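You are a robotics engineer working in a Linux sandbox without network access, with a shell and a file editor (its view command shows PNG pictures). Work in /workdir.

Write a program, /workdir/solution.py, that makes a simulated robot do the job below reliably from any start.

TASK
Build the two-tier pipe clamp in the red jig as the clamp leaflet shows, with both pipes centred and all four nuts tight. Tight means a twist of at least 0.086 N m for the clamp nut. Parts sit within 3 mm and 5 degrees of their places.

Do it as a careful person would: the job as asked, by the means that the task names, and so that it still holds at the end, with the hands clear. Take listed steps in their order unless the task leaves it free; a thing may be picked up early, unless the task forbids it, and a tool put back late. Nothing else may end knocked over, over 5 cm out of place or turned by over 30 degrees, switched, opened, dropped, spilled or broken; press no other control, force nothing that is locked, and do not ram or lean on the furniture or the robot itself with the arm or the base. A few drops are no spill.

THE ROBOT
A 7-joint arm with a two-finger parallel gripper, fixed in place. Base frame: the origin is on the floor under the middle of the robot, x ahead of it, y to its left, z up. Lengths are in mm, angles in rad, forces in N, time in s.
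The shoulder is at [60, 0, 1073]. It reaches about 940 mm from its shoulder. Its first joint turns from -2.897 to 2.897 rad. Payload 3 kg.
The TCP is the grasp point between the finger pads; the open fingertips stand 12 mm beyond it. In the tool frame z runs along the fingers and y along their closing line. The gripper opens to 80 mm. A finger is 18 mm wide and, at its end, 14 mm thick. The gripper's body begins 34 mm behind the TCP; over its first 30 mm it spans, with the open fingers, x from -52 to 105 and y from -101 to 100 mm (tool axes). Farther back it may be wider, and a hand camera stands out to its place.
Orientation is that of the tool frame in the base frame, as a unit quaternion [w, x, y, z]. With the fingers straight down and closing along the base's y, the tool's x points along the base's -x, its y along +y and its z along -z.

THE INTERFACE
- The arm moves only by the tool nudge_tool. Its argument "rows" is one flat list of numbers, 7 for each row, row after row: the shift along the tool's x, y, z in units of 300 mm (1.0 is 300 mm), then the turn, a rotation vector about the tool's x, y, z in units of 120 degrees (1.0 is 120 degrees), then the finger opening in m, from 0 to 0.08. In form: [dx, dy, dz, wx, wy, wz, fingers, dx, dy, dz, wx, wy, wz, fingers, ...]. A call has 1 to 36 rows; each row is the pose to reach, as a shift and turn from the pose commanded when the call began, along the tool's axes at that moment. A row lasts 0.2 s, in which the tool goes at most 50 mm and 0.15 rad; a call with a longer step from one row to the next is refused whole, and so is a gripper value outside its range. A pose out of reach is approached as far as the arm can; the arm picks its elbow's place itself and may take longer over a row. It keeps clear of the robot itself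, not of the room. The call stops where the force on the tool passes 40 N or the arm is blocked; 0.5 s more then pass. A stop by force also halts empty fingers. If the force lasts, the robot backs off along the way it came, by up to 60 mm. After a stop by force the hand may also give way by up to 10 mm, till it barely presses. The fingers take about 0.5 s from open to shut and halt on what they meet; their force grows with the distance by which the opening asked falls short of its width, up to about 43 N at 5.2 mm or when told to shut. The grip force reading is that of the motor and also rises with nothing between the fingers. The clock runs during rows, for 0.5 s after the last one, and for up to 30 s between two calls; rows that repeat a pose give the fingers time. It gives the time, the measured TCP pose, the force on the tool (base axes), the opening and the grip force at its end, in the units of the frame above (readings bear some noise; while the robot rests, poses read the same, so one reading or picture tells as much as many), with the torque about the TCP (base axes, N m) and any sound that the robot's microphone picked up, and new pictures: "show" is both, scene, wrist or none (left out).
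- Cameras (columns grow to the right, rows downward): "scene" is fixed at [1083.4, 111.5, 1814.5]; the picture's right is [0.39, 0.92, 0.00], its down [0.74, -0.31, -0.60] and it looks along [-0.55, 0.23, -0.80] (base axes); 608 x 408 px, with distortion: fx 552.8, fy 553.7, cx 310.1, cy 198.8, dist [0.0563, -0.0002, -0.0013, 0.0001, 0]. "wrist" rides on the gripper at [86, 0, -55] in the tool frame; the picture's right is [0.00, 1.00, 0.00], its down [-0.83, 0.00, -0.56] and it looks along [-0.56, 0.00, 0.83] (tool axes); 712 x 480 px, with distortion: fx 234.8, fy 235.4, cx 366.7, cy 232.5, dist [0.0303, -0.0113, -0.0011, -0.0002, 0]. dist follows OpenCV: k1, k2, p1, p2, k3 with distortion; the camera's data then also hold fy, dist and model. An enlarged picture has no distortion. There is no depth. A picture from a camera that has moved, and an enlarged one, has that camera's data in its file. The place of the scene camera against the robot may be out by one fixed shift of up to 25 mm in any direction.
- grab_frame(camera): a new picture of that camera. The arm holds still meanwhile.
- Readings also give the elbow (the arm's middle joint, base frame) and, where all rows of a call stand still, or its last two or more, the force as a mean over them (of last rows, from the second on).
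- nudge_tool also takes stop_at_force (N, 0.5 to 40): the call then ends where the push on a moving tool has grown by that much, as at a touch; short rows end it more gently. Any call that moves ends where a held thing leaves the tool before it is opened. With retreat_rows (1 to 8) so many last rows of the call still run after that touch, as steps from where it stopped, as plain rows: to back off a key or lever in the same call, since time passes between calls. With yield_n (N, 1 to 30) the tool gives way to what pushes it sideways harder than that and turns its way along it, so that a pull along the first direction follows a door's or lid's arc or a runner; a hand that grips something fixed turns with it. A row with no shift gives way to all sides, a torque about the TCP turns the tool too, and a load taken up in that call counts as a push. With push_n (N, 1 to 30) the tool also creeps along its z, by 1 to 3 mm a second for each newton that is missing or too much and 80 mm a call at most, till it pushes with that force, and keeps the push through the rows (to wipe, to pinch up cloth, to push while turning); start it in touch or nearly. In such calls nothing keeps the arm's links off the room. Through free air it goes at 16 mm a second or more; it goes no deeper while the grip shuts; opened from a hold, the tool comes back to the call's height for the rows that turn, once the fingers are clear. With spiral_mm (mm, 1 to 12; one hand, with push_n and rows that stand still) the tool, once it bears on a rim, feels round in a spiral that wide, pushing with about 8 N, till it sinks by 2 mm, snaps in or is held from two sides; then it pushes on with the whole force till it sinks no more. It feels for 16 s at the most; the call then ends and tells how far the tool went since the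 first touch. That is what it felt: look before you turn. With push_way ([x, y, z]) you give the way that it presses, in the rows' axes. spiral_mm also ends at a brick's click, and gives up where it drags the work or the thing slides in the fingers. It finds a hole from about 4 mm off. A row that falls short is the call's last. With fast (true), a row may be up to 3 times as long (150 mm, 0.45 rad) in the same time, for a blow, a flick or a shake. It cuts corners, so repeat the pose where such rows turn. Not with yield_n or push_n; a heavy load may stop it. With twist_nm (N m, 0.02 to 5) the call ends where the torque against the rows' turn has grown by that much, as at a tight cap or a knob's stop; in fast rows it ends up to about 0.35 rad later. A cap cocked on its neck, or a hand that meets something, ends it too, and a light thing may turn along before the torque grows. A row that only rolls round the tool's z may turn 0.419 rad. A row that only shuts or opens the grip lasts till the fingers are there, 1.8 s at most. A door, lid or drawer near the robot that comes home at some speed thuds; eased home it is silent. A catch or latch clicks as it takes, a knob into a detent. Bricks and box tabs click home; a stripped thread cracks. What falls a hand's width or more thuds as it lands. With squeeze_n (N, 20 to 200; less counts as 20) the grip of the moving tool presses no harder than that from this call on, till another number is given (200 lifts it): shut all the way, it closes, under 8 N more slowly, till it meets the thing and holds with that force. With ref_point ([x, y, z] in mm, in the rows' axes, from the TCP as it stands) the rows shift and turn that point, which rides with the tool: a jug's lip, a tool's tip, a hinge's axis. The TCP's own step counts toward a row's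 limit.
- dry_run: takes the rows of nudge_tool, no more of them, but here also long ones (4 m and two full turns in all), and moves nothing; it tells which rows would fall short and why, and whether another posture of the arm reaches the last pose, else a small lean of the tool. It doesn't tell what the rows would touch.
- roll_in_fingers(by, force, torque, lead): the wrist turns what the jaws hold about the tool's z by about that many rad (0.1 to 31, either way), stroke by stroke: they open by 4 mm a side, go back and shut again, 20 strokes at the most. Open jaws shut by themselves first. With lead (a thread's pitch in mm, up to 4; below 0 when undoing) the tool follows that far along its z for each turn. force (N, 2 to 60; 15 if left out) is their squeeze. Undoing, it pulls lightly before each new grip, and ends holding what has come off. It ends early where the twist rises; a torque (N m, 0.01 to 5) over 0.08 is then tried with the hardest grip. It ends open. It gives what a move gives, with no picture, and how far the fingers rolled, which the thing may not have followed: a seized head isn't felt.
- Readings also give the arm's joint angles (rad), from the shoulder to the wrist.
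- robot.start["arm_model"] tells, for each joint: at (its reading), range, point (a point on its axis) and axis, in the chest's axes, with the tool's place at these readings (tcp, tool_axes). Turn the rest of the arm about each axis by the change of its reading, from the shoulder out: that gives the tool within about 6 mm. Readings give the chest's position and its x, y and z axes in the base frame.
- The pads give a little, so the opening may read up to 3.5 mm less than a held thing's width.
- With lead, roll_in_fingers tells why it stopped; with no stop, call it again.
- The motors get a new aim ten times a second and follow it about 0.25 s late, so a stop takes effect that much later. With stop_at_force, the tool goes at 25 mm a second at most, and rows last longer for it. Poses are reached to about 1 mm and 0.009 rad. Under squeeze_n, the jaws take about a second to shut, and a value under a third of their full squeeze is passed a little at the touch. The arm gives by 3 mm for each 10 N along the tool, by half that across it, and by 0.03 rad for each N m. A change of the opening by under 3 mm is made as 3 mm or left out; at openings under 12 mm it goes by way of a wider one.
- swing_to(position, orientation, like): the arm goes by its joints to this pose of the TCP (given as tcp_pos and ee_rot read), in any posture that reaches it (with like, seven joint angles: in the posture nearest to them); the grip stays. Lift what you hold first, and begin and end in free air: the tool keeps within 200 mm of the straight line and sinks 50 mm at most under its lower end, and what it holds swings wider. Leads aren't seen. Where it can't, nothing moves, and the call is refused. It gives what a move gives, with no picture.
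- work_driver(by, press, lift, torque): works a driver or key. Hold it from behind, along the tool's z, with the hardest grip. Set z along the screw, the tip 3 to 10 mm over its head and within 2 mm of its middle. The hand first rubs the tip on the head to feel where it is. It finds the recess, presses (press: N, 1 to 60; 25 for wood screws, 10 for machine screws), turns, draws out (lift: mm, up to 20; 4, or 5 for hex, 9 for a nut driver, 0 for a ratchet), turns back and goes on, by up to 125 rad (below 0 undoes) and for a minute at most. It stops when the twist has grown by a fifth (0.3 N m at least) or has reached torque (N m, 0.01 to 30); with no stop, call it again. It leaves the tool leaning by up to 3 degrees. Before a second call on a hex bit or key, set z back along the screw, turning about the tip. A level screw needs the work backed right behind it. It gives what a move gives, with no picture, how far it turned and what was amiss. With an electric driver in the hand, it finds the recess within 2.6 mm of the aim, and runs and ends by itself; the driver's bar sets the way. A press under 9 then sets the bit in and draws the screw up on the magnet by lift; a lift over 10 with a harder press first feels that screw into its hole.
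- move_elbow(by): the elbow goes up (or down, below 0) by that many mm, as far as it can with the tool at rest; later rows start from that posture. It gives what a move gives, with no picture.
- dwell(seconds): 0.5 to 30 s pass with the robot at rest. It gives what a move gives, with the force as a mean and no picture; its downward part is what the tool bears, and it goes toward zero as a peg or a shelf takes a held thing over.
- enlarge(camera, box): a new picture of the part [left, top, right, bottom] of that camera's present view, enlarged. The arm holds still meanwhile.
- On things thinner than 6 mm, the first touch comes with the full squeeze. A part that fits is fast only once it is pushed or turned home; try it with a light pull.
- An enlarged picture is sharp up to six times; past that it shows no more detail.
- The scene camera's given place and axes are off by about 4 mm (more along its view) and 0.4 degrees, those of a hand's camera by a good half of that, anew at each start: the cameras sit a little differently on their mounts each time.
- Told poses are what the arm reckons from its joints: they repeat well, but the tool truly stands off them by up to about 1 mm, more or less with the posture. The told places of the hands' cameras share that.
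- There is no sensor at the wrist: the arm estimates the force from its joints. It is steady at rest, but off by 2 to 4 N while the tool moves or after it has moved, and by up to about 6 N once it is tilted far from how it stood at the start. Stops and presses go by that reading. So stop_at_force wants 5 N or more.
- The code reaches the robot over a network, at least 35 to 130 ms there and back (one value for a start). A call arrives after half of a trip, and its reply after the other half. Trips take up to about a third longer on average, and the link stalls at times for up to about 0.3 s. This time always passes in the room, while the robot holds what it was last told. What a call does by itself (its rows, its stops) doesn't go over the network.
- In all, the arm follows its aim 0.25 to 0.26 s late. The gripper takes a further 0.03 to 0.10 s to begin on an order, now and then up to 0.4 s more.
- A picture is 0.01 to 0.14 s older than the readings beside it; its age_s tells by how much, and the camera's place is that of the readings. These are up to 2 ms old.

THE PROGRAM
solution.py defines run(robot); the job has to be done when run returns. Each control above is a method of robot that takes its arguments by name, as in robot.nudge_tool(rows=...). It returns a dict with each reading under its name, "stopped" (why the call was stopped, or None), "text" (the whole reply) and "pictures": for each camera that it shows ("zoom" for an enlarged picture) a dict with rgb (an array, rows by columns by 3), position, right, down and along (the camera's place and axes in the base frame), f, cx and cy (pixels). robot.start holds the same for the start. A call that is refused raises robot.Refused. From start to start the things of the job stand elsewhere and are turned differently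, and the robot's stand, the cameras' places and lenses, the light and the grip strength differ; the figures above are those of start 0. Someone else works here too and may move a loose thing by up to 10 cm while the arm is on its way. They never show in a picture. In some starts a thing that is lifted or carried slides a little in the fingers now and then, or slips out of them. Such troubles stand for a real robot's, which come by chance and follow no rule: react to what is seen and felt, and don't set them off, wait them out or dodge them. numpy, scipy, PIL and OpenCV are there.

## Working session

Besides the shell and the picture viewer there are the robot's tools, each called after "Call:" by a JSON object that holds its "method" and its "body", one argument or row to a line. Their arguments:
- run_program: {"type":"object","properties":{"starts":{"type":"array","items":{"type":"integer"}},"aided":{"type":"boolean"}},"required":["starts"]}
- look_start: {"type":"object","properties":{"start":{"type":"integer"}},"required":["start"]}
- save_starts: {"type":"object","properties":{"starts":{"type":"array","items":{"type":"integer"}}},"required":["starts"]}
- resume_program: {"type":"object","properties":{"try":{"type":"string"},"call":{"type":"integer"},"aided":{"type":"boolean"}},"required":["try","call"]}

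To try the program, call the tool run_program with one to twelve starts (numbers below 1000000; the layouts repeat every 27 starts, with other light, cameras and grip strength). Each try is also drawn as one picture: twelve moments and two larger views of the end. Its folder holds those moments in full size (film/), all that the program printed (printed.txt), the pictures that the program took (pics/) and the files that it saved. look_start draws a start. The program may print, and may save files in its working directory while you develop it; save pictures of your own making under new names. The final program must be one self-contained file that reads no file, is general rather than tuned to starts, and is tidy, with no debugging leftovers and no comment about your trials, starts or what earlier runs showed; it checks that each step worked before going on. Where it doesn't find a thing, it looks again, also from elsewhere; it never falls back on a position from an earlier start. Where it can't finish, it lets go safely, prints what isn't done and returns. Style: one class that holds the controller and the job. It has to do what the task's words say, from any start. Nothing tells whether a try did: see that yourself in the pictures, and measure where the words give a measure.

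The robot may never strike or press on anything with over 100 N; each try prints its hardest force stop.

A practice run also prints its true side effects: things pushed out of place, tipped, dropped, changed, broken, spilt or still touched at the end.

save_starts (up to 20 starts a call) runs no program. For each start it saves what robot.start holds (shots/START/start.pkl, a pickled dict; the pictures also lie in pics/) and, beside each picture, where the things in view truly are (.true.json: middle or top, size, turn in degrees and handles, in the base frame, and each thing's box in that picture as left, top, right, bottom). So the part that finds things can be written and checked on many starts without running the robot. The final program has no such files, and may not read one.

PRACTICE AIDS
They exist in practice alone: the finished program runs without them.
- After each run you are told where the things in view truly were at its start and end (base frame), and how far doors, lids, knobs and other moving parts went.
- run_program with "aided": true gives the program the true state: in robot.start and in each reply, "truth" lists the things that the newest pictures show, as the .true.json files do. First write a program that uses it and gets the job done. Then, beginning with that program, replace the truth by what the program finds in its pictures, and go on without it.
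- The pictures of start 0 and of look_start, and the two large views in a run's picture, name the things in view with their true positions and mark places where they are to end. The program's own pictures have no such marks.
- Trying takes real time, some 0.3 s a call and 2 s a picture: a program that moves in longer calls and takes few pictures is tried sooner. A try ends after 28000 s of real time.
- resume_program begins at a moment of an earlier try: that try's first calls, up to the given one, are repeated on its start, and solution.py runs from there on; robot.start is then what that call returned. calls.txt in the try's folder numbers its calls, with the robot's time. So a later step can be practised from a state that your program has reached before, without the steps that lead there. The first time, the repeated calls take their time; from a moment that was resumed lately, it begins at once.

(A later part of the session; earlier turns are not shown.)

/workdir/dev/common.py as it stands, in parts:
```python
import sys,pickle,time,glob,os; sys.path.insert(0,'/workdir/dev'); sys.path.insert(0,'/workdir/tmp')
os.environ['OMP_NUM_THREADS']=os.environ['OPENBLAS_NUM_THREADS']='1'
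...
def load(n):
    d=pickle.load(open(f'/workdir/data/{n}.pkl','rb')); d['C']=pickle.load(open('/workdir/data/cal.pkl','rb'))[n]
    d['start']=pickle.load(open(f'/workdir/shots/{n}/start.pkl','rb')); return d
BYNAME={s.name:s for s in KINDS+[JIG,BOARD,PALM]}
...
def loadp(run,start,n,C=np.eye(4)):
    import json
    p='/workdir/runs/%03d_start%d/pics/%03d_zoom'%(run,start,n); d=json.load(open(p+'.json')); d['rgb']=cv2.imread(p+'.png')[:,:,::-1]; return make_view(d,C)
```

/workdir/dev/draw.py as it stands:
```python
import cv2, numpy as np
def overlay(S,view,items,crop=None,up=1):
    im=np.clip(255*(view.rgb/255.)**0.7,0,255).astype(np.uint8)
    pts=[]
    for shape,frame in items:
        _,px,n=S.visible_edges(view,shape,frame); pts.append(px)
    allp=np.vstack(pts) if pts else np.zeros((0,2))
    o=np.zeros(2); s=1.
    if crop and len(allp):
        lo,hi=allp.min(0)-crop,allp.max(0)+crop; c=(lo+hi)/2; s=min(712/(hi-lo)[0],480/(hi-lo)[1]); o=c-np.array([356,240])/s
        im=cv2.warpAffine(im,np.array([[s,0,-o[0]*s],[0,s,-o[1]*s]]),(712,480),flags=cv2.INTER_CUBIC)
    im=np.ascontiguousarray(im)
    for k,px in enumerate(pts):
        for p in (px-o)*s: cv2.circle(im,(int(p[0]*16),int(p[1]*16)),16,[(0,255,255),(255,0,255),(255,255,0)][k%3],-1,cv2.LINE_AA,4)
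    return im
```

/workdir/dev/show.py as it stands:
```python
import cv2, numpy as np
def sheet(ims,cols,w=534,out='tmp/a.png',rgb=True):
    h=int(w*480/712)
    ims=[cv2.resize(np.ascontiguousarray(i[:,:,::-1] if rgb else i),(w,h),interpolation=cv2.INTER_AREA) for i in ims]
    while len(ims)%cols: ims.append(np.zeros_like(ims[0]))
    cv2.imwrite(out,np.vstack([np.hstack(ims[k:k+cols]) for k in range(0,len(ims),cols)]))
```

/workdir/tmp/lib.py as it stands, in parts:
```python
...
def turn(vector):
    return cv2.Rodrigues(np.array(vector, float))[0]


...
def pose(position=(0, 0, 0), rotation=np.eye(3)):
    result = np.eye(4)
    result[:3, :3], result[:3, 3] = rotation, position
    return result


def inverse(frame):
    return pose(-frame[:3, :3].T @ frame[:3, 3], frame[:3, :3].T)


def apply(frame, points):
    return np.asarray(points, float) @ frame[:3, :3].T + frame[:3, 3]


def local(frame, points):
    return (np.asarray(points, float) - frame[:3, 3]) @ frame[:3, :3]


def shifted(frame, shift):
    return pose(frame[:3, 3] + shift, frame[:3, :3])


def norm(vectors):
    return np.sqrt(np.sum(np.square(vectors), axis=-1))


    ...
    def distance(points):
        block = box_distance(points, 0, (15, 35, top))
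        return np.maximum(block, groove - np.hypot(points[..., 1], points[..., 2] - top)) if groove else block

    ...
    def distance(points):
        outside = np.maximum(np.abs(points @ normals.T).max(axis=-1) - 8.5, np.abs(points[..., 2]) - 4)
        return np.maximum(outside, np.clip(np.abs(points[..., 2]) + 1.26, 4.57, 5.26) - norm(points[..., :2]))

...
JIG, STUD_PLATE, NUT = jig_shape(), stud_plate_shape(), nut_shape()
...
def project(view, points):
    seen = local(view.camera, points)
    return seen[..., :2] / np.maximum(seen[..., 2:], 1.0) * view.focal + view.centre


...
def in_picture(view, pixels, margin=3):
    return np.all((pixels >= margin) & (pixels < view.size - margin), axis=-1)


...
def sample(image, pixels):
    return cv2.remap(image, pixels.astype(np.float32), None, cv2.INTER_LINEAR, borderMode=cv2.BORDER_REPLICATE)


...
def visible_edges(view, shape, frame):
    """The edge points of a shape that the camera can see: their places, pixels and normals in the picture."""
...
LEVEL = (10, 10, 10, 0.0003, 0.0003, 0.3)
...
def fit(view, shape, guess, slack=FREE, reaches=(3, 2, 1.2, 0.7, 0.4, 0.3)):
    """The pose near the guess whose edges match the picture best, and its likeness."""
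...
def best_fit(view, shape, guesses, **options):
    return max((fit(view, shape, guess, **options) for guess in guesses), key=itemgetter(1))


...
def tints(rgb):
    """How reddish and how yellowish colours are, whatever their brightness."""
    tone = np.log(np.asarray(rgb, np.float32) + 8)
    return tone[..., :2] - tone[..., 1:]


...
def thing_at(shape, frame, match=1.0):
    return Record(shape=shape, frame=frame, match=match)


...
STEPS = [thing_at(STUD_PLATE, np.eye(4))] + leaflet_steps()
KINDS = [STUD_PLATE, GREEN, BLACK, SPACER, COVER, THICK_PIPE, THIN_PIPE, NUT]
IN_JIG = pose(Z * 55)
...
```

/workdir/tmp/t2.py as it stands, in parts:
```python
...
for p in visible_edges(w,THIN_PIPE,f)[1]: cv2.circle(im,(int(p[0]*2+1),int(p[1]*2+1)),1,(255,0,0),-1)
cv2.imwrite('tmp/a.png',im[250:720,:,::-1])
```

View /workdir/runs/028_start128/film.png

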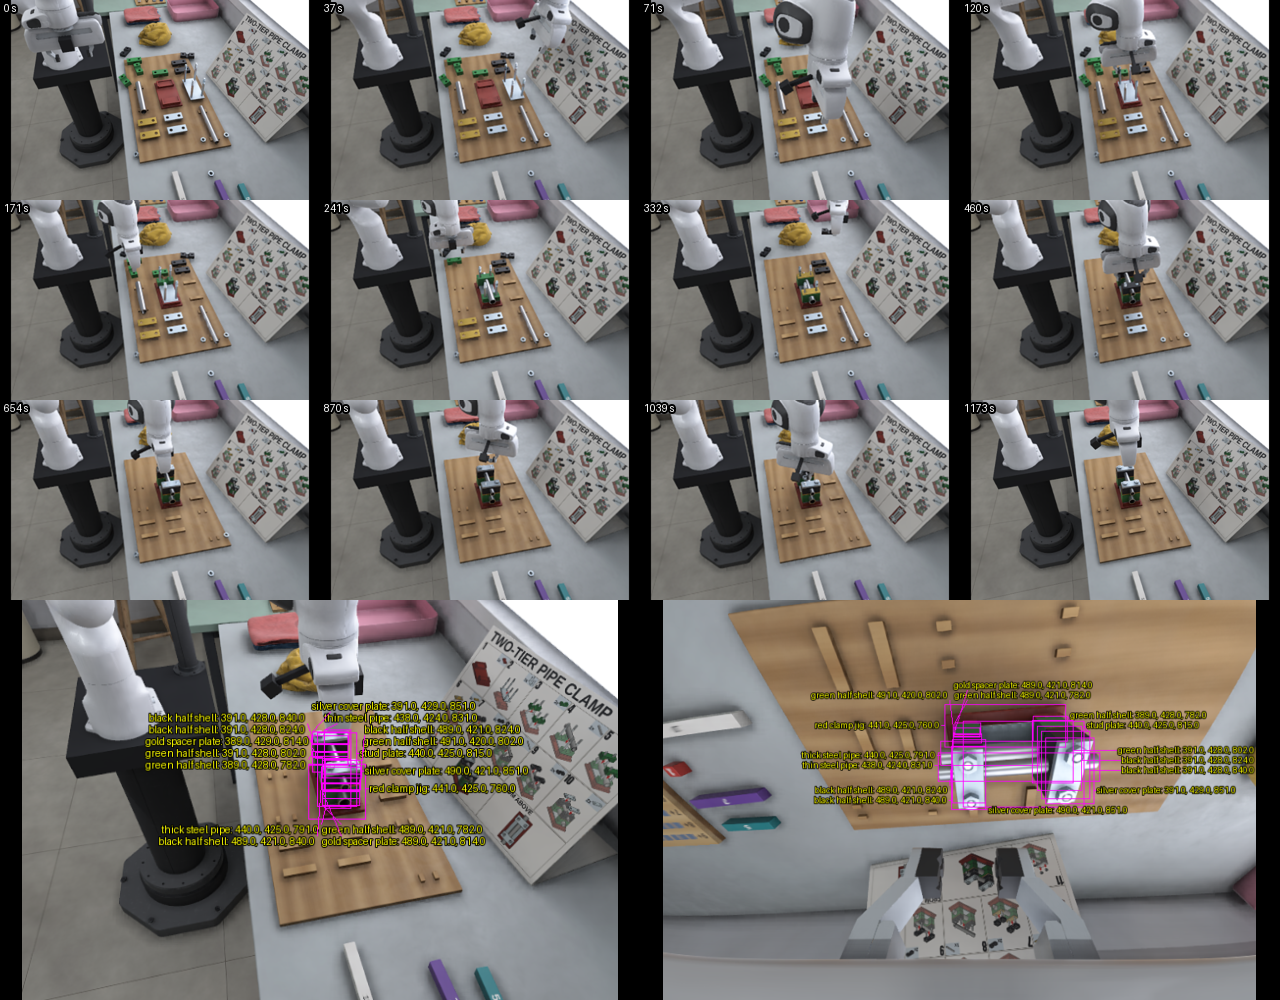

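```bash
cd /workdir && cat > tmp/t4.py <<'E'
import sys; sys.path.insert(0,'/workdir/dev')
from common import *
def asm(c,n): return [thing_at(JIG,c@inverse(IN_JIG))]+[thing_at(s.shape,c@s.frame) for s in STEPS[1:n]]
c0=pose((440,425,815),turn(Z*np.radians(-4)))
ims=[]
for n,b in ((440,11),(441,11),(465,11),(474,12),(492,12),(498,13),(517,13),(525,14),(544,14),(549,15),(587,15),(638,16),(689,17),(746,18)):
    v=loadp(28,128,n); v.screens=asm(c0,b)
    c,m=best_fit(v,STUD_PLATE,[shifted(c0,s) for s in product((-3,0,3),repeat=3)],slack=LEVEL); v.screens=asm(c,b); c,m=fit(v,STUD_PLATE,c,LEVEL)
    out=[n,c[:3,3],round(m,2)]
    im=v.rgb.copy()
    for k in (3,10):
        st=STEPS[k]; seat=c@st.frame
        v.screens=[t for t in asm(c,b) if t.shape is not st.shape]
        f,m=best_fit(v,st.shape,[seat@pose(X*x) for x in range(-6,7,2)],slack=(10,1,.3,.001,.001,.01))
        out+=[local(seat,f[:3,3]),round(m,2)]
        for p in visible_edges(v,st.shape,f)[1]: cv2.circle(im,(int(p[0]),int(p[1])),1,(255,0,0),-1)
    print(*out); cv2.putText(im,str(n),(5,25),0,.8,(255,255,0),2); ims.append(cv2.resize(im,(475,320)))
while len(ims)%4: ims.append(0*ims[0])
cv2.imwrite('tmp/a.png',np.vstack([np.hstack(ims[i:i+4]) for i in range(0,len(ims),4)])[:,:,::-1])
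E
python3 tmp/t4.py
```

```text
440 [440.86 424.1  814.91] 0.63 [ 0.75 -0.27 -0.1 ] 0.72 [ 2.5  -0.34 -0.07] 0.44
441 [440.87 424.03 815.01] 0.58 [ 0.83 -0.35 -0.08] 0.74 [-0.23 -0.39 -0.68] 0.52
465 [441.84 424.45 814.41] 0.66 [-1.74  0.06 -0.08] 0.92 [ 1.04 -0.16 -0.04] 0.66
474 [442.1  424.48 814.27] 0.62 [ 0.06  0.01 -0.08] 0.92 [ 1.41 -0.15  0.18] 0.47
492 [441.17 424.52 813.31] 0.54 [-4.07 -0.01  0.06] 0.95 [ 1.97 -0.27  0.02] 0.13
498 [441.26 424.75 813.67] 0.5 [-3.86  0.03  0.04] 0.98 [ 2.35 -0.3   0.16] 0.81
517 [441.98 424.45 814.59] 0.71 [-1.99 -0.   -0.07] 0.92 [ 1.8  -0.22  0.24] 0.75
525 [442.13 424.53 814.3 ] 0.62 [ 5.46 -0.11  0.06] 0.88 [ 1.37 -0.18  0.05] 0.47
544 [441.15 424.59 813.63] 0.5 [-6. -0. -0.] 0.0 [-8.35 -0.56  0.01] 0.02
549 [441.27 424.62 813.61] 0.44 [-6.  0. -0.] 0.0 [-3.42 -0.31  0.14] 0.88
587 [441.56 424.58 814.17] 0.57 [-2.47 -0.53 -0.01] 0.91 [ 2.87 -0.49 -0.27] 0.6
638 [441.39 424.33 814.35] 0.25 [-6.  0. -0.] 0.0 [ 0.18 -0.84 -0.01] 0.86
689 [440.87 424.38 814.45] 0.64 [-2.8  -0.57 -0.  ] 0.84 [ 0.59 -0.57 -0.2 ] 0.74
746 [440.47 424.25 814.27] 0.31 [-6. -0. -0.] 0.0 [ 1.08 -1.07 -0.03] 0.23
```

View /workdir/tmp/a.png

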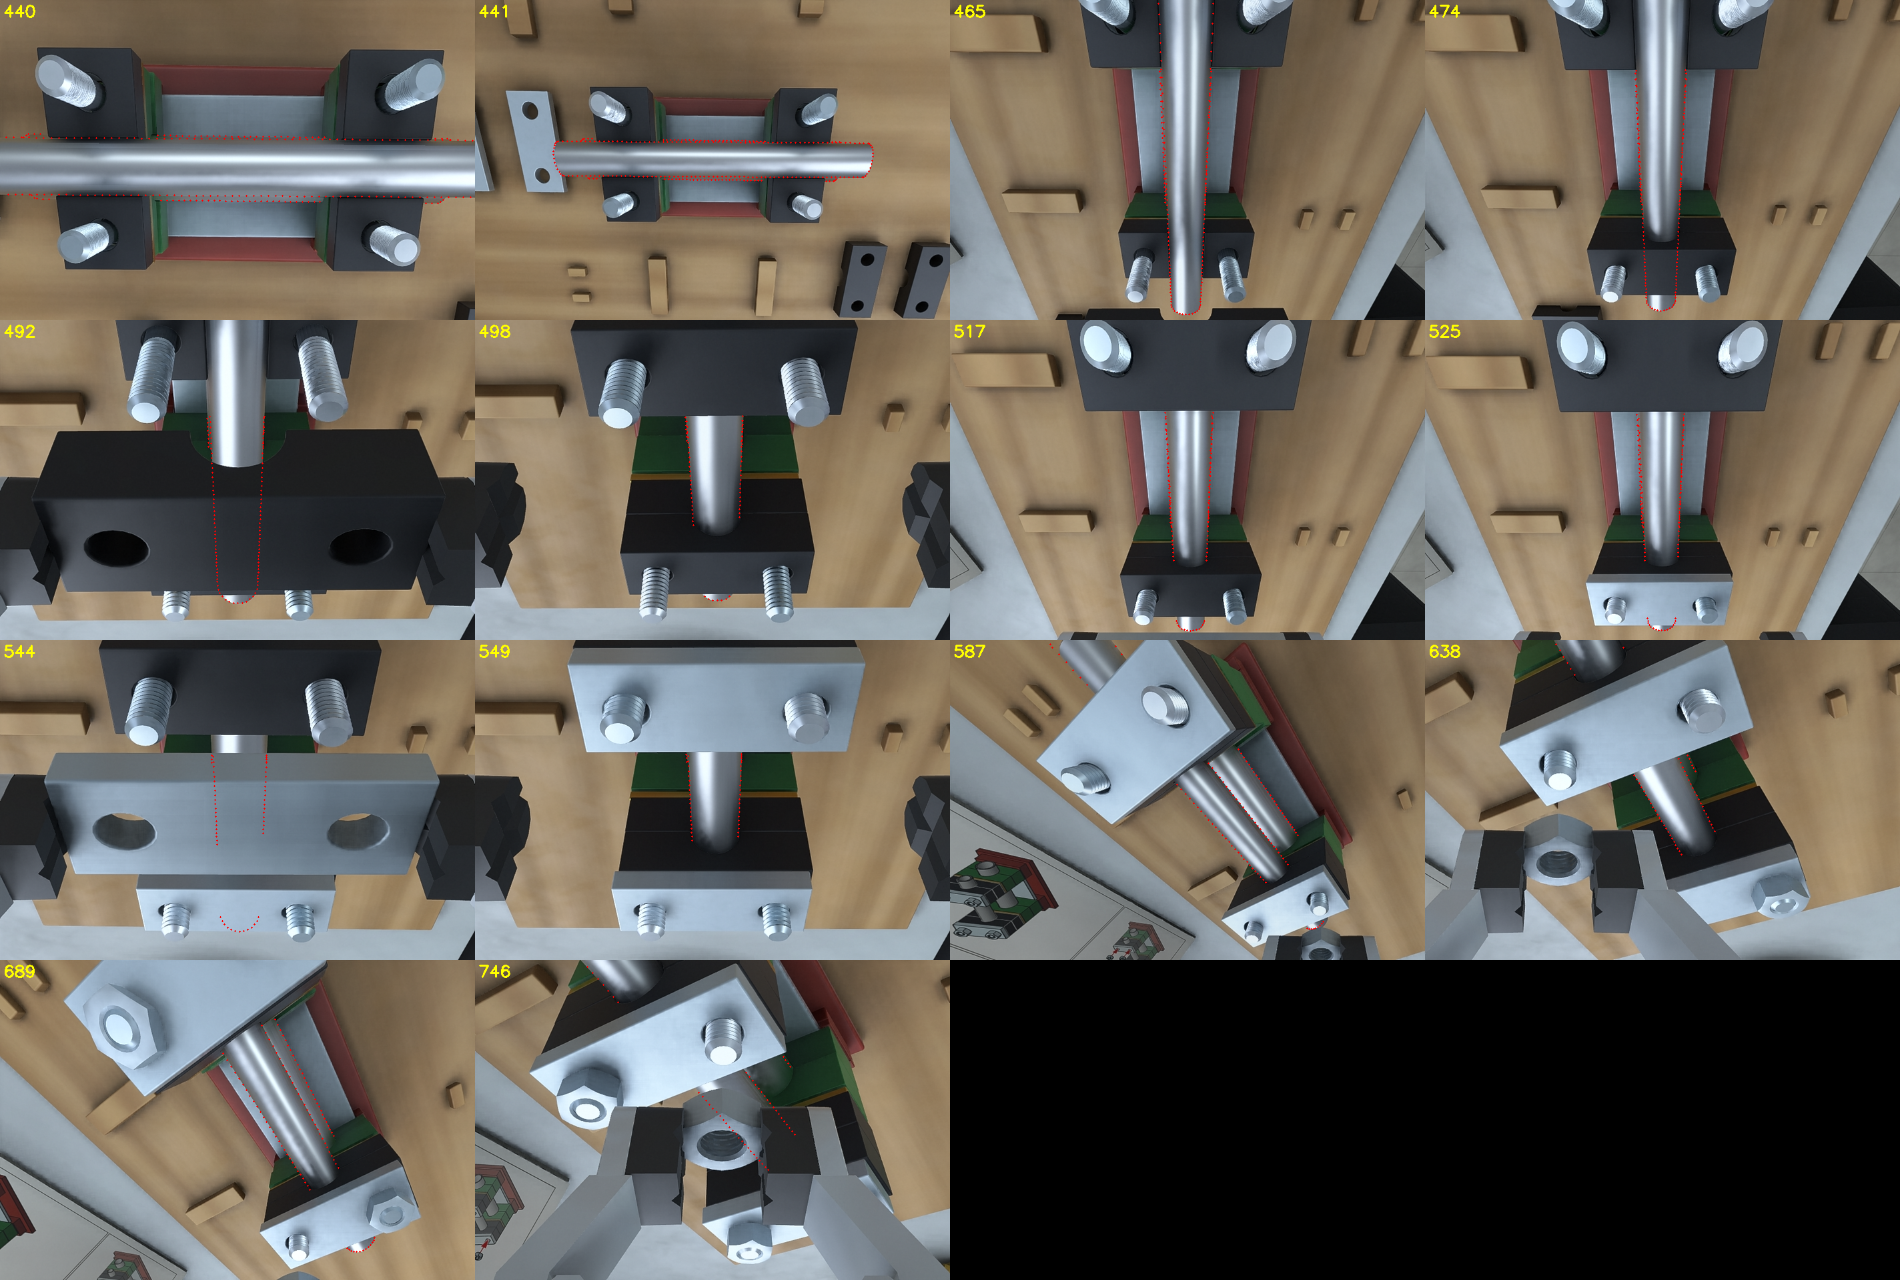

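```bash
cd /workdir && cat dev/tail.py; cat dev/exp4.py | head -60; cat dev/m_survey.py; for d in runs/*; do n=$(ls $d/v*.pkl 2>/dev/null | wc -l); p=$(ls $d/pics/*.png 2>/dev/null | wc -l); echo -n "$(basename $d):$n/$p "; done; df -h /workdir | tail -1
```

```text
# ---- development wrapper (never part of the final program)
import pickle as _pk, time as _tm, traceback as _tb
def tilt_of(f): return np.arccos(np.clip(f[2,2],-1,1))
def _overlay(view,items):
    im=np.ascontiguousarray(np.clip(255*(view.rgb/255.)**0.7,0,255).astype(np.uint8))
    for shape,frame in items:
        for p in visible_edges(view,shape,frame)[1]: cv2.circle(im,(int(p[0]*16),int(p[1]*16)),18,(0,255,255),-1,cv2.LINE_AA,4)
    return im
def run(robot):
    np.set_printoptions(precision=1,suppress=True,linewidth=200)
    L=open('log.txt','w'); B=ClampBuilder; G=globals(); st=Record(n=0,depth=0,b=None,setbacks=[])
    def log(*a): print('%6.1f'%st.b.reply['clock'],*a,file=L,flush=True)
    def P(f,ref=None):
        f=f if ref is None else inverse(ref)@f
        return '%s y%.1f t%.1f'%(f[:3,3],np.degrees(np.arctan2(f[1,0],f[0,0])),np.degrees(tilt_of(f)))
    class R:
        start=robot.start; Refused=robot.Refused
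        def __getattr__(s,k):
            def f(**a):
                if _tm.time()-t0>MAXREAL: raise KeyboardInterrupt
                r=getattr(robot,k)(**a); o={x:y for x,y in a.items() if x!='rows'}
                if k=='dry_run' and 'short' in r['text']: log('   DRY',r['text'][:200])
                if k=='dwell': log('   before dwell',st.b.reply['tcp_pos'])
                if k not in('enlarge','grab_frame','dry_run') and (r['stopped'] or set(o)-{'stop_at_force'}):
                    log('   call',k,o,'->',(r['stopped'] or '')[:70],'t',r['clock'],'tcp',r['tcp_pos'],'F',r['wrist_force'],'T',r['ft_torque'],'gap',r['finger_gap'],'q7',r['joint angles'][6])
                if k=='roll_in_fingers': log('   TEXT',[l for l in r['text'].split('\n') if 'roll' in l])
                if 'sound' in r.get('text','') or 'heard' in r.get('text',''): log('   SOUND',[l for l in r['text'].split('\n') if 'sound' in l or 'heard' in l])
                return r
            return f
    def wrapfit(name):
        f=G[name]
        def g(view,shape,guess,*a,**k):
            if name=='best_fit': guess=list(guess)
            st.depth+=1
            try: r=f(view,shape,guess,*a,**k)
            finally: st.depth-=1
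            if not st.depth and hasattr(view,'n') and not getattr(view,'area',0):
                g0=guess[0] if name=='best_fit' else guess; nm=getattr(shape,'name','fingers')
                log('  v%d'%view.n,name,nm,'m%.2f'%r[1],'d',r[0][:3,3]-g0[:3,3],'a%.1f'%np.degrees(apart(r[0],g0)[1]),'at',P(r[0]))
                cv2.imwrite('v%03d.jpg'%view.n,_overlay(view,[(shape,r[0])])[:,:,::-1],[1,80])
                _pk.dump(dict(png=cv2.imencode('.jpg',view.rgb,[1,97,cv2.IMWRITE_JPEG_SAMPLING_FACTOR,cv2.IMWRITE_JPEG_SAMPLING_FACTOR_444])[1],camera=view.camera,focal=view.focal,centre=view.centre,shape=nm,guess=g0,result=r,
                    screens=[(getattr(t.shape,'name',None) or (t.shape.half[1]-29)*2,t.frame) for t in view.screens]),open('v%03d.pkl'%view.n,'wb'))
            return r
        G[name]=g
    for n in('fit','best_fit','settle'): wrapfit(n)
    def after(name,fn=None):
        f=getattr(B,name)
        def g(s,*a,**k):
            t=_tm.process_time()
            try: r=f(s,*a,**k)
            except Exception as e:
                if name=='try_step': log('SETBACK',repr(e)); st.setbacks.append('%d:%s'%(len(s.built),'staged' if 'as it was held' in str(e) else 'slip' if 'left the tool' in str(e) else 'gone' if 'no longer' in str(e) and 'jig' not in str(e) else str(e)[:60]))
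                if name=='try_step' and len(st.setbacks)>=MAXSET: raise KeyboardInterrupt
                raise
            if fn: fn(s,r,_tm.process_time()-t,*a)
            return r
        setattr(B,name,g)
    def looked(s,v,t,*a): st.n+=1; v.n=st.n
    def area(s,v,t,p): v.area=1; log(' area v%d'%v.n,local(s.board.frame,p)); cv2.imwrite('v%03d.jpg'%v.n,v.rgb[:,:,::-1])
    def surveyed(s,r,t):
        log('SURVEY cpu %.1f'%t,{k.name:s.missing(k) for k in KINDS if s.missing(k)},'jig',P(s.jig.frame),'board',P(s.board.frame))
        for x in s.loose: log('   ',x.shape.name,P(x.frame,s.board.frame),'m%.2f'%x.match)
        _pk.dump(dict(loose=[(x.shape.name,x.frame,x.match) for x in s.loose],jig=s.jig.frame,board=s.board.frame,clutter=s.clutter.astype(np.float16),correction=s.correction),open('survey.pkl','wb'))
    after('look',looked); after('picture_of_area',area); after('survey',surveyed); after('try_step')
    after('plan_grasp',lambda s,g,t,p,step: log(' grasp',p.shape.name,P(p.frame,s.board.frame),'grip',P(inverse(g.tool)@p.frame),'w',g.width,'awk %.1f strain %.1f lean %.2f cost %.1f wt %.1f cpu %.1f'%(awkwardness(p.shape,g),s.strain(g.tool),np.arccos(min(1,-g.tool[2,2])),g.cost,s.wrist_turn(g.tool),t)))
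    after('plan_setting_down',lambda s,g,t,step: log(' set down',P(g@s.held.frame,s.board.frame),'cpu %.1f'%t))
    after('take',lambda s,r,t,*a: log(' taken gap',s.reply['finger_gap'],'q',np.array(s.reply['joint angles'])))
    after('feel_way',lambda s,r,t,*a: log('  felt short %.1f'%r,'F',s.reply['wrist_force']))
    after('lower',lambda s,r,t,step,plan: log(' lowered',P(s.tool@s.held.frame,s.clamp@step.frame),'fall',plan.fall,'F',s.reply['wrist_force']))
    after('seating',lambda s,r,t,step: log(' seating',r))
    after('do_step',lambda s,r,t,step: log('DONE',len(s.built),step.shape.name,'cpu %.1f real %d'%(t,_tm.time()-t0)))
    t0=_tm.time(); st.b=b=B(R())
    try: MODE(b,log)
    except KeyboardInterrupt: log('ABORTED'); print('aborted')
    except Exception: log(_tb.format_exc()); print(_tb.format_exc()[-200:])
    print('built',len(b.built),'real',int(_tm.time()-t0),st.setbacks)
MAXSET,MAXREAL=9,9000
def MODE(b,log): b.build()
import numpy as np, cv2
def run(robot):
    st=dict(a=0.,n=0)
    def go(d,gap,n=3):
        r=robot.nudge_tool(rows=[0,0,0,0,0,d/np.radians(120),gap/1000]*n); st['a']+=d
        return r
    def sweep(name,d,k,gap,limit=9,ref=0):
        out=[]
        for _ in range(k):
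            r=go(d,gap); out.append('%.2f:%.2f%s'%(st['a'],r['ft_torque'][2],'' if gap else '/%.1f'%r['finger_gap']))
            if 'heard' in r['text']: out.append('HEARD')
            if abs(r['ft_torque'][2]-ref)>limit: break
        print(name,' '.join(out)); return r['ft_torque'][2]
    def see():
        go(0,27,1); r=robot.enlarge(camera='wrist',box=[307,120,426,200]); st['n']+=1
        cv2.imwrite('n%d.png'%st['n'],r['pictures']['zoom']['rgb'][:,:,::-1])
        print('see',st['n'],[ {k:t[k] for k in t if k in('middle','turn','turned','turn_deg')} for t in r.get('truth',[]) if 'nut' in str(t.get('name',''))][:1] if isinstance(r.get('truth'),list) else '')
    see()
    m=sweep('air-',-.03,4,27); p=sweep('air+',.03,3,27)
    go(0,0,1); sweep('on+',.015,14,0,.33,p); see()
    go(0,0,1); sweep('on-',-.05,16,0); see()
    go(0,0,1); sweep('on+',.04,24,0,.3,p); see()
def MODE(b,log):
    b.calibrate_camera(); b.find_jig(); b.place_clamp(b.jig.frame@IN_JIG); b.survey()
    for k in KINDS:
        if b.missing(k)>0: print('searching',k.name); b.search(k)
    d=_pk.load(open('survey.pkl','rb')); d['loose']=[(x.shape.name,x.frame,x.match) for x in b.loose]; _pk.dump(d,open('survey.pkl','wb'))
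    print({k.name:b.missing(k) for k in KINDS if b.missing(k)})
002_start1:0/1 004_start1:0/0 005_start1:0/0 006_start0:0/20 006_start10:0/18 006_start3:0/18 007_start2:0/18 008_start2:66/75 009_start2:9/13 010_start2:1/1 011_start2:20/20 012_start0:0/16 012_start1:0/16 012_start10:0/16 012_start11:0/16 012_start2:0/16 012_start3:0/16 012_start4:0/16 012_start5:0/16 012_start6:0/16 012_start7:0/16 012_start8:0/16 012_start9:0/16 013_start12:0/16 013_start13:0/16 013_start14:0/16 013_start15:0/16 013_start16:0/16 013_start17:0/16 013_start18:0/16 013_start19:0/16 013_start20:0/16 013_start21:0/16 013_start22:0/16 013_start23:0/16 014_start24:0/16 014_start25:0/16 014_start26:0/16 015_start15:59/69 016_start0:75/85 016_start12:78/88 016_start13:79/89 016_start15:73/87 016_start3:54/85 016_start8:56/71 017_start0:149/161 017_start12:149/161 017_start13:77/121 017_start15:148/158 017_start2:79/119 017_start3:105/116 017_start4:143/153 017_start8:160/170 018_start0:46/63 018_start1:31/43 018_start10:40/57 018_start11:31/41 018_start2:39/51 018_start3:72/88 018_start4:47/64 018_start5:31/41 018_start6:31/43 018_start7:34/44 018_start8:41/51 018_start9:32/42 019_start54:182/202 019_start55:156/178 019_start56:172/184 019_start57:193/211 019_start60:164/175 019_start61:150/160 019_start63:42/54 019_start64:182/200 019_start67:154/164 019_start68:124/138 019_start72:175/189 019_start79:170/182 020_start63:0/0 021_start106:167/179 021_start84:8/13 021_start85:172/182 021_start86:162/175 021_start89:173/185 021_start90:170/182 021_start92:311/436 021_start93:163/173 021_start95:166/181 021_start96:177/190 021_start97:161/174 021_start99:200/214 022_start84:0/2 023_start100:125/308 023_start101:236/448 023_start102:88/128 023_start103:170/186 023_start104:145/161 023_start105:142/155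 023_start107:144/158 023_start84:194/211 023_start94:91/107 023_start98:255/298 024_start100:158/178 024_start101:164/184 024_start102:267/461 024_start108:167/185 024_start109:164/183 024_start110:173/192 024_start94:176/193 024_start98:152/178 025_start111:213/228 025_start112:195/207 025_start113:174/186 025_start114:209/225 025_start115:154/164 025_start116:186/198 025_start117:177/191 025_start118:171/185 026_start119:167/178 026_start121:192/203 026_start122:166/179 026_start126:217/231 027_start119:0/4 028_start125:0/161 028_start127:0/493 028_start128:0/184 028_start129:0/163 028_start130:0/199 028_start131:0/174 028_start132:0/163 028_start133:0/183 028_start134:0/197 028_start135:0/205 028_start136:0/163 028_start137:0/176 /dev/vda        252G   11G   71G  14% /
```

```bash
cd /workdir && ls runs/028_start127/pics | head -8 && cat > tmp/t5.py <<'E'
import sys; sys.path.insert(0,'/workdir/dev')
from common import *
ims=[]
for d in sorted(glob.glob('runs/028_*'))+sorted(glob.glob('runs/025_*')):
    f=sorted(glob.glob(d+'/pics/*_zoom.png'))[0]
    im=cv2.resize(cv2.imread(f),(356,240)); cv2.putText(im,d[-3:],(5,25),0,.8,(0,255,255),2); ims.append(im)
cv2.imwrite('tmp/a.png',np.vstack([np.hstack(ims[i:i+4]) for i in range(0,len(ims),4)]))
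E
python3 tmp/t5.py
```

```text
000_scene.json
000_scene.png
000_wrist.json
000_wrist.png
002_zoom.json
002_zoom.png
004_scene.json
004_scene.png
```

View /workdir/tmp/a.png

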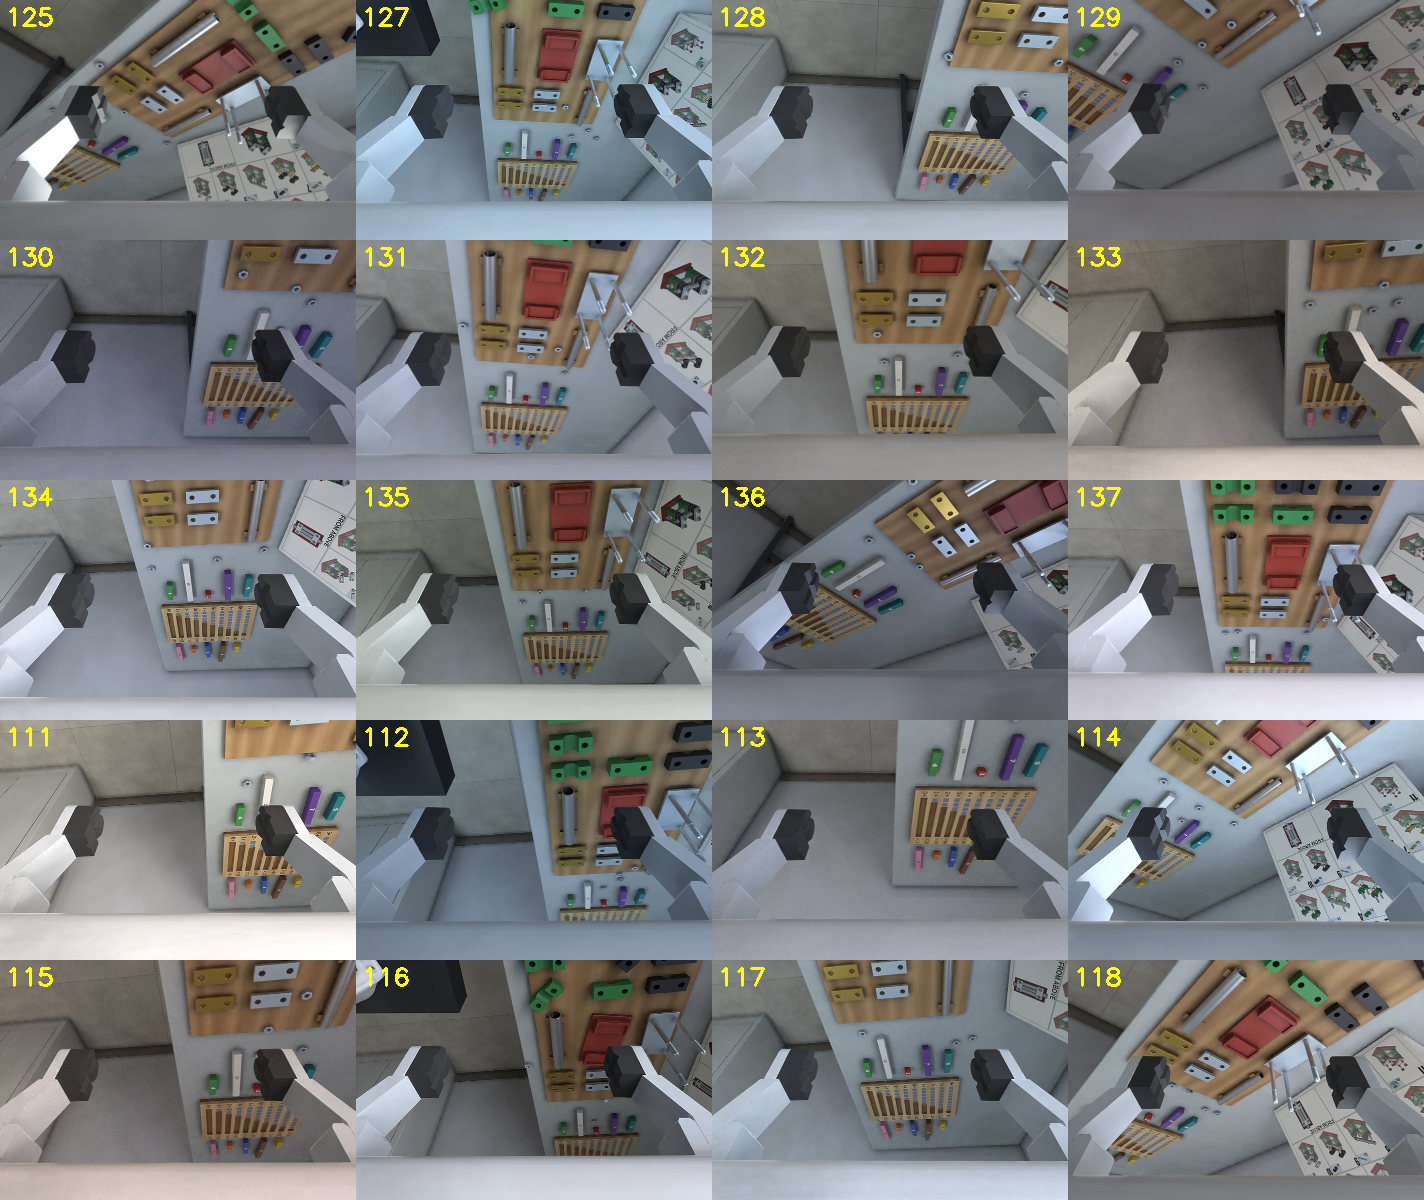

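```bash
cd /workdir && cat > tmp/t6.py <<'E'
import sys; sys.path.insert(0,'/workdir/dev')
from common import *
seen={}
for d in sorted(glob.glob('runs/0*')):
    r=int(d[5:8]); s=int(d.split('start')[1])
    if r>=17 and len(glob.glob(d+'/v*.pkl'))>25: seen[s]=(r,d)
out={}
cube0=np.stack(np.meshgrid(*[np.linspace(-0.96, 0.96, 15)] * 3), axis=-1).reshape(-1, 3)
for s,(r,d) in seen.items():
    w=cv2.imread(d+'/pics/000_wrist.png')[:,:,::-1]
    rec=dict(cast=np.median(tints(cv2.blur(w,(5,5))).reshape(-1,2),axis=0),parts=[])
    for f in sorted(glob.glob(d+'/v*.pkl'))[:60]:
        p=pickle.load(open(f,'rb')); sh=BYNAME.get(p['shape'])
        if sh is None or p['result'][1]<.6: continue
        rgb=cv2.imdecode(p['png'],1); v=Record(camera=p['camera'],focal=p['focal'],centre=p['centre'],size=np.array(rgb.shape[1::-1]))
        if norm(p['camera'][:3,3]-p['result'][0][:3,3])<230: continue
        cube=cube0*sh.half; px=project(v,apply(p['result'][0],cube[sh.distance(cube)<(-3 if sh.round else -.8)]))
        px=px[in_picture(v,px)]
        if len(px)<20: continue
        rec['parts'].append((sh.name,tints(np.median(sample(rgb,px[None])[0]+1.,axis=0))))
    ws=sorted(glob.glob(d+'/pics/*_wrist.png'))
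    if len(ws)>1:
        w=cv2.blur(cv2.imread(ws[-1])[:,:,::-1],(3,3)); t=tints(w)-rec['cast']; m=(t[...,0]>.1)&(t[...,0]<.5)&(t[...,1]>.2)&(t[...,1]<.5)
        rec['parts'].append(('wood',np.median(t[m],axis=0)+rec['cast']))
    out[s]=rec
pickle.dump(out,open('tmp/tints.pkl','wb'))
print(len(out)); c=np.array([r['cast'] for r in out.values()]); print('cast',c.min(0),c.mean(0),c.max(0),c.std(0))
for n in [k.name for k in KINDS]+['jig','wood']:
    a=np.array([t for r in out.values() for k,t in r['parts'] if k==n]); b=np.array([t-r['cast'] for r in out.values() for k,t in r['parts'] if k==n])
    q=(0,1,50,99,100)
    print('%-20s'%n,len(a),'raw',np.percentile(a[:,0],q),np.percentile(a[:,1],q)); print('%-20s'%'',len(a),'bal',np.percentile(b[:,0],q),np.percentile(b[:,1],q))
E
python3 tmp/t6.py
```

```text
63
cast [-0.12 -0.11] [-0.01 -0.01] [0.07 0.07] [0.04 0.04]
stud plate           71 raw [-0.18 -0.17 -0.09 -0.02 -0.02] [-0.16 -0.16 -0.09 -0.04 -0.03]
                     71 bal [-0.1  -0.1  -0.08 -0.05 -0.05] [-0.13 -0.12 -0.08 -0.05 -0.05]
green half shell     271 raw [-0.8  -0.79 -0.67 -0.5  -0.47] [0.24 0.31 0.44 0.53 0.55]
                     271 bal [-0.76 -0.74 -0.66 -0.52 -0.48] [0.31 0.34 0.45 0.52 0.54]
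black half shell     257 raw [-0.16 -0.14 -0.05  0.03  0.04] [-0.17 -0.16 -0.08 -0.02 -0.02]
                     257 bal [-0.08 -0.07 -0.04 -0.01  0.  ] [-0.14 -0.13 -0.08 -0.04 -0.03]
gold spacer plate    127 raw [0.05 0.05 0.15 0.22 0.23] [0.52 0.53 0.62 0.67 0.68]
                     127 bal [0.13 0.14 0.16 0.18 0.18] [0.58 0.58 0.62 0.66 0.66]
silver cover plate   220 raw [-0.19 -0.18 -0.09 -0.02 -0.  ] [-0.17 -0.16 -0.08 -0.    0.  ]
                     220 bal [-0.11 -0.1  -0.08 -0.05 -0.03] [-0.14 -0.13 -0.07 -0.01  0.06]
thick pipe           55 raw [-0.13 -0.11 -0.03  0.05  0.05] [-0.12 -0.12 -0.05  0.01  0.01]
                     55 bal [-0.05 -0.04 -0.02  0.    0.  ] [-0.09 -0.08 -0.04 -0.   -0.  ]
thin pipe            64 raw [-0.13 -0.11 -0.03  0.04  0.04] [-0.13 -0.13 -0.05 -0.    0.  ]
                     64 bal [-0.05 -0.05 -0.02  0.    0.01] [-0.08 -0.08 -0.05  0.01  0.02]
nut                  278 raw [-0.2  -0.19 -0.09 -0.01  0.03] [-0.16 -0.15 -0.08 -0.02 -0.01]
                     278 bal [-0.1  -0.1  -0.07 -0.04 -0.03] [-0.12 -0.11 -0.07 -0.03 -0.01]
jig                  69 raw [0.57 0.59 0.69 0.81 0.84] [-0.03 -0.02  0.06  0.12  0.12]
                     69 bal [0.65 0.66 0.7  0.78 0.78] [0.02 0.03 0.07 0.11 0.11]
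wood                 63 raw [0.09 0.11 0.19 0.26 0.26] [0.18 0.19 0.27 0.32 0.32]
                     63 bal [0.18 0.18 0.2  0.22 0.22] [0.23 0.24 0.27 0.3  0.31]
```

```bash
cd /workdir && ls shots/3 shots/3/pics; head -c 700 shots/3/pics/000_wrist.true.json; echo; cat dev/ed.py; cat dev/m_faults2.py; grep -n "has_colour\|make_view\|tints" src/*.py
```

```text
shots/3:
pics
start.pkl

shots/3/pics:
000_scene.json
000_scene.png
000_scene.true.json
000_wrist.json
000_wrist.png
000_wrist.true.json
{"time_s": 0.0, "things": [{"name": "red clamp jig", "centre": [250.0, 650.0, 760.0], "size": [156.0, 88.0, 22.0], "yaw": 6.0, "tilt": 0, "foot_top_z": [749.0, 771.0], "box": [512, -2, 646, 161]}, {"name": "stud plate", "centre": [239.0, 760.0, 807.0], "size": [130.0, 60.0, 96.0], "yaw": 6.0, "tilt": 0, "foot_top_z": [759.0, 855.0], "box": [616, 0, 763, 156]}, {"name": "green half shell", "centre": [126.0, 537.0, 759.0], "size": [30.0, 70.0, 20.0], "yaw": 6.0, "tilt": 0, "foot_top_z": [749.0, 769.0], "box": [464, -46, 539, -34]}, {"name": "green half shell", "centre": [-55.0, 759.0, 759.0], "size": [30.0, 70.0, 20.0], "yaw": -116.0, "tilt": 14, "foot_top_z": [740.0, 777.0]}, {"name": "thick 
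def rep(name,*pairs):
    import glob
    p=glob.glob('/workdir/src/%s_*.py'%name)[0] if len(name)==1 else '/workdir/'+name; s=open(p).read()
    for a,b in zip(pairs[::2],pairs[1::2]):
        assert s.count(a)==1,(s.count(a),a); s=s.replace(a,b)
    open(p,'w').write(s)
def redef(name,fn,new):
    """replace a whole function/method"""
    import glob,re
    p=glob.glob('/workdir/src/%s_*.py'%name)[0]; s=open(p).read()
    m=re.search(r'^( *)def %s\('%fn,s,re.M); ind=m[1]
    e=re.compile(r'\n\n+(?= {0,%d}\S)'%len(ind)).search(s,m.end()); end=e.start() if e else len(s.rstrip())
    open(p,'w').write(s[:m.start()]+new.strip('\n')+s[end:])
MAXSET,MAXREAL=30,14000
def MODE(b,log):
    rng=np.random.default_rng(int(b.wide.rgb.sum())); B=ClampBuilder; todo=set(); told=[]
    take,hover,approach,screw=b.take,b.hover,b.approach,b.screw_down
    def once(k):
        if k in todo: todo.remove(k); log('INJECT',k); told.append('%d%s'%(len(b.built),k)); return True
    def take2(part,step):
        take(part,step)
        if once('drop'):
            z=part.frame[2,3]+rng.uniform(20,50)-(b.aim@b.held.frame)[2,3]
            b.feel_way(shifted(b.aim,(*rng.uniform(-8,8,2),z))); b.set_fingers(min(80.,b.held.width+20)); b.move(b.raised(b.aim)); b.set_fingers(0.)
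            raise RuntimeError('left the tool')
    def hover2(step):
        if once('stage'): return None
        return hover(step)
    def approach2(part,step):
        g=approach(part,step)
        if once('slide'):
            d=rng.uniform(5,18)*rng.choice([-1,1]); log('slide',d); d=d*part.frame[:3,0]
            g.tool=shifted(g.tool,d); g.point=g.point+d; part.frame=shifted(part.frame,d)
        return g
    def screw2(step):
        if once('jam'): step=altered(step,frame=shifted(step.frame,-2.5*Z))
        return screw(step)
    b.take,b.hover,b.approach,b.screw_down=take2,hover2,approach2,screw2
    b.calibrate_camera(); b.find_jig(); b.place_clamp(b.jig.frame@IN_JIG); b.survey()
    try:
        for i,s in enumerate(STEPS):
            todo.clear(); r=rng.random()
            if s.shape.round:
                todo.add('slide')
                if r<.3: todo.add('drop')
            elif i==15: todo.add(['drop','stage','jam'][int(r*3)])
            elif i==16 and r<.5: todo.add('drop')
            b.do_step(s)
        b.withdraw()
    finally: print(told)
src/c_vision.py:3:def make_view(picture, correction=np.eye(4)):
src/d_search.py:3:def tints(rgb):
src/d_search.py:9:def has_colour(rgb, colour):
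src/d_search.py:11:    return np.all((tints(rgb) > low) & (tints(rgb) < high), axis=-1)
src/d_search.py:36:    return has_colour(colour, shape.colour) and neutral.get(shape.colour, True)
src/d_search.py:54:    labels, _ = ndimage.label(ndimage.binary_opening(has_colour(smooth, "red")))
src/d_search.py:59:        wooden = has_colour(smooth[around], "wood").mean()
src/d_search.py:72:    wood = has_colour(sample(cv2.GaussianBlur(view.rgb, (0, 0), 1), pixels), "wood") & in_picture(view, pixels)
src/f_job.py:9:        self.wide = make_view(robot.start["pictures"]["wrist"])
src/f_job.py:203:        view = make_view(reply["pictures"]["zoom"], self.correction)
src/f_job.py:243:                view = make_view(self.robot.grab_frame(camera=camera)["pictures"][camera], correction)
src/f_job.py:253:        whole = make_view(self.robot.grab_frame(camera="wrist")["pictures"]["wrist"], self.correction)
```

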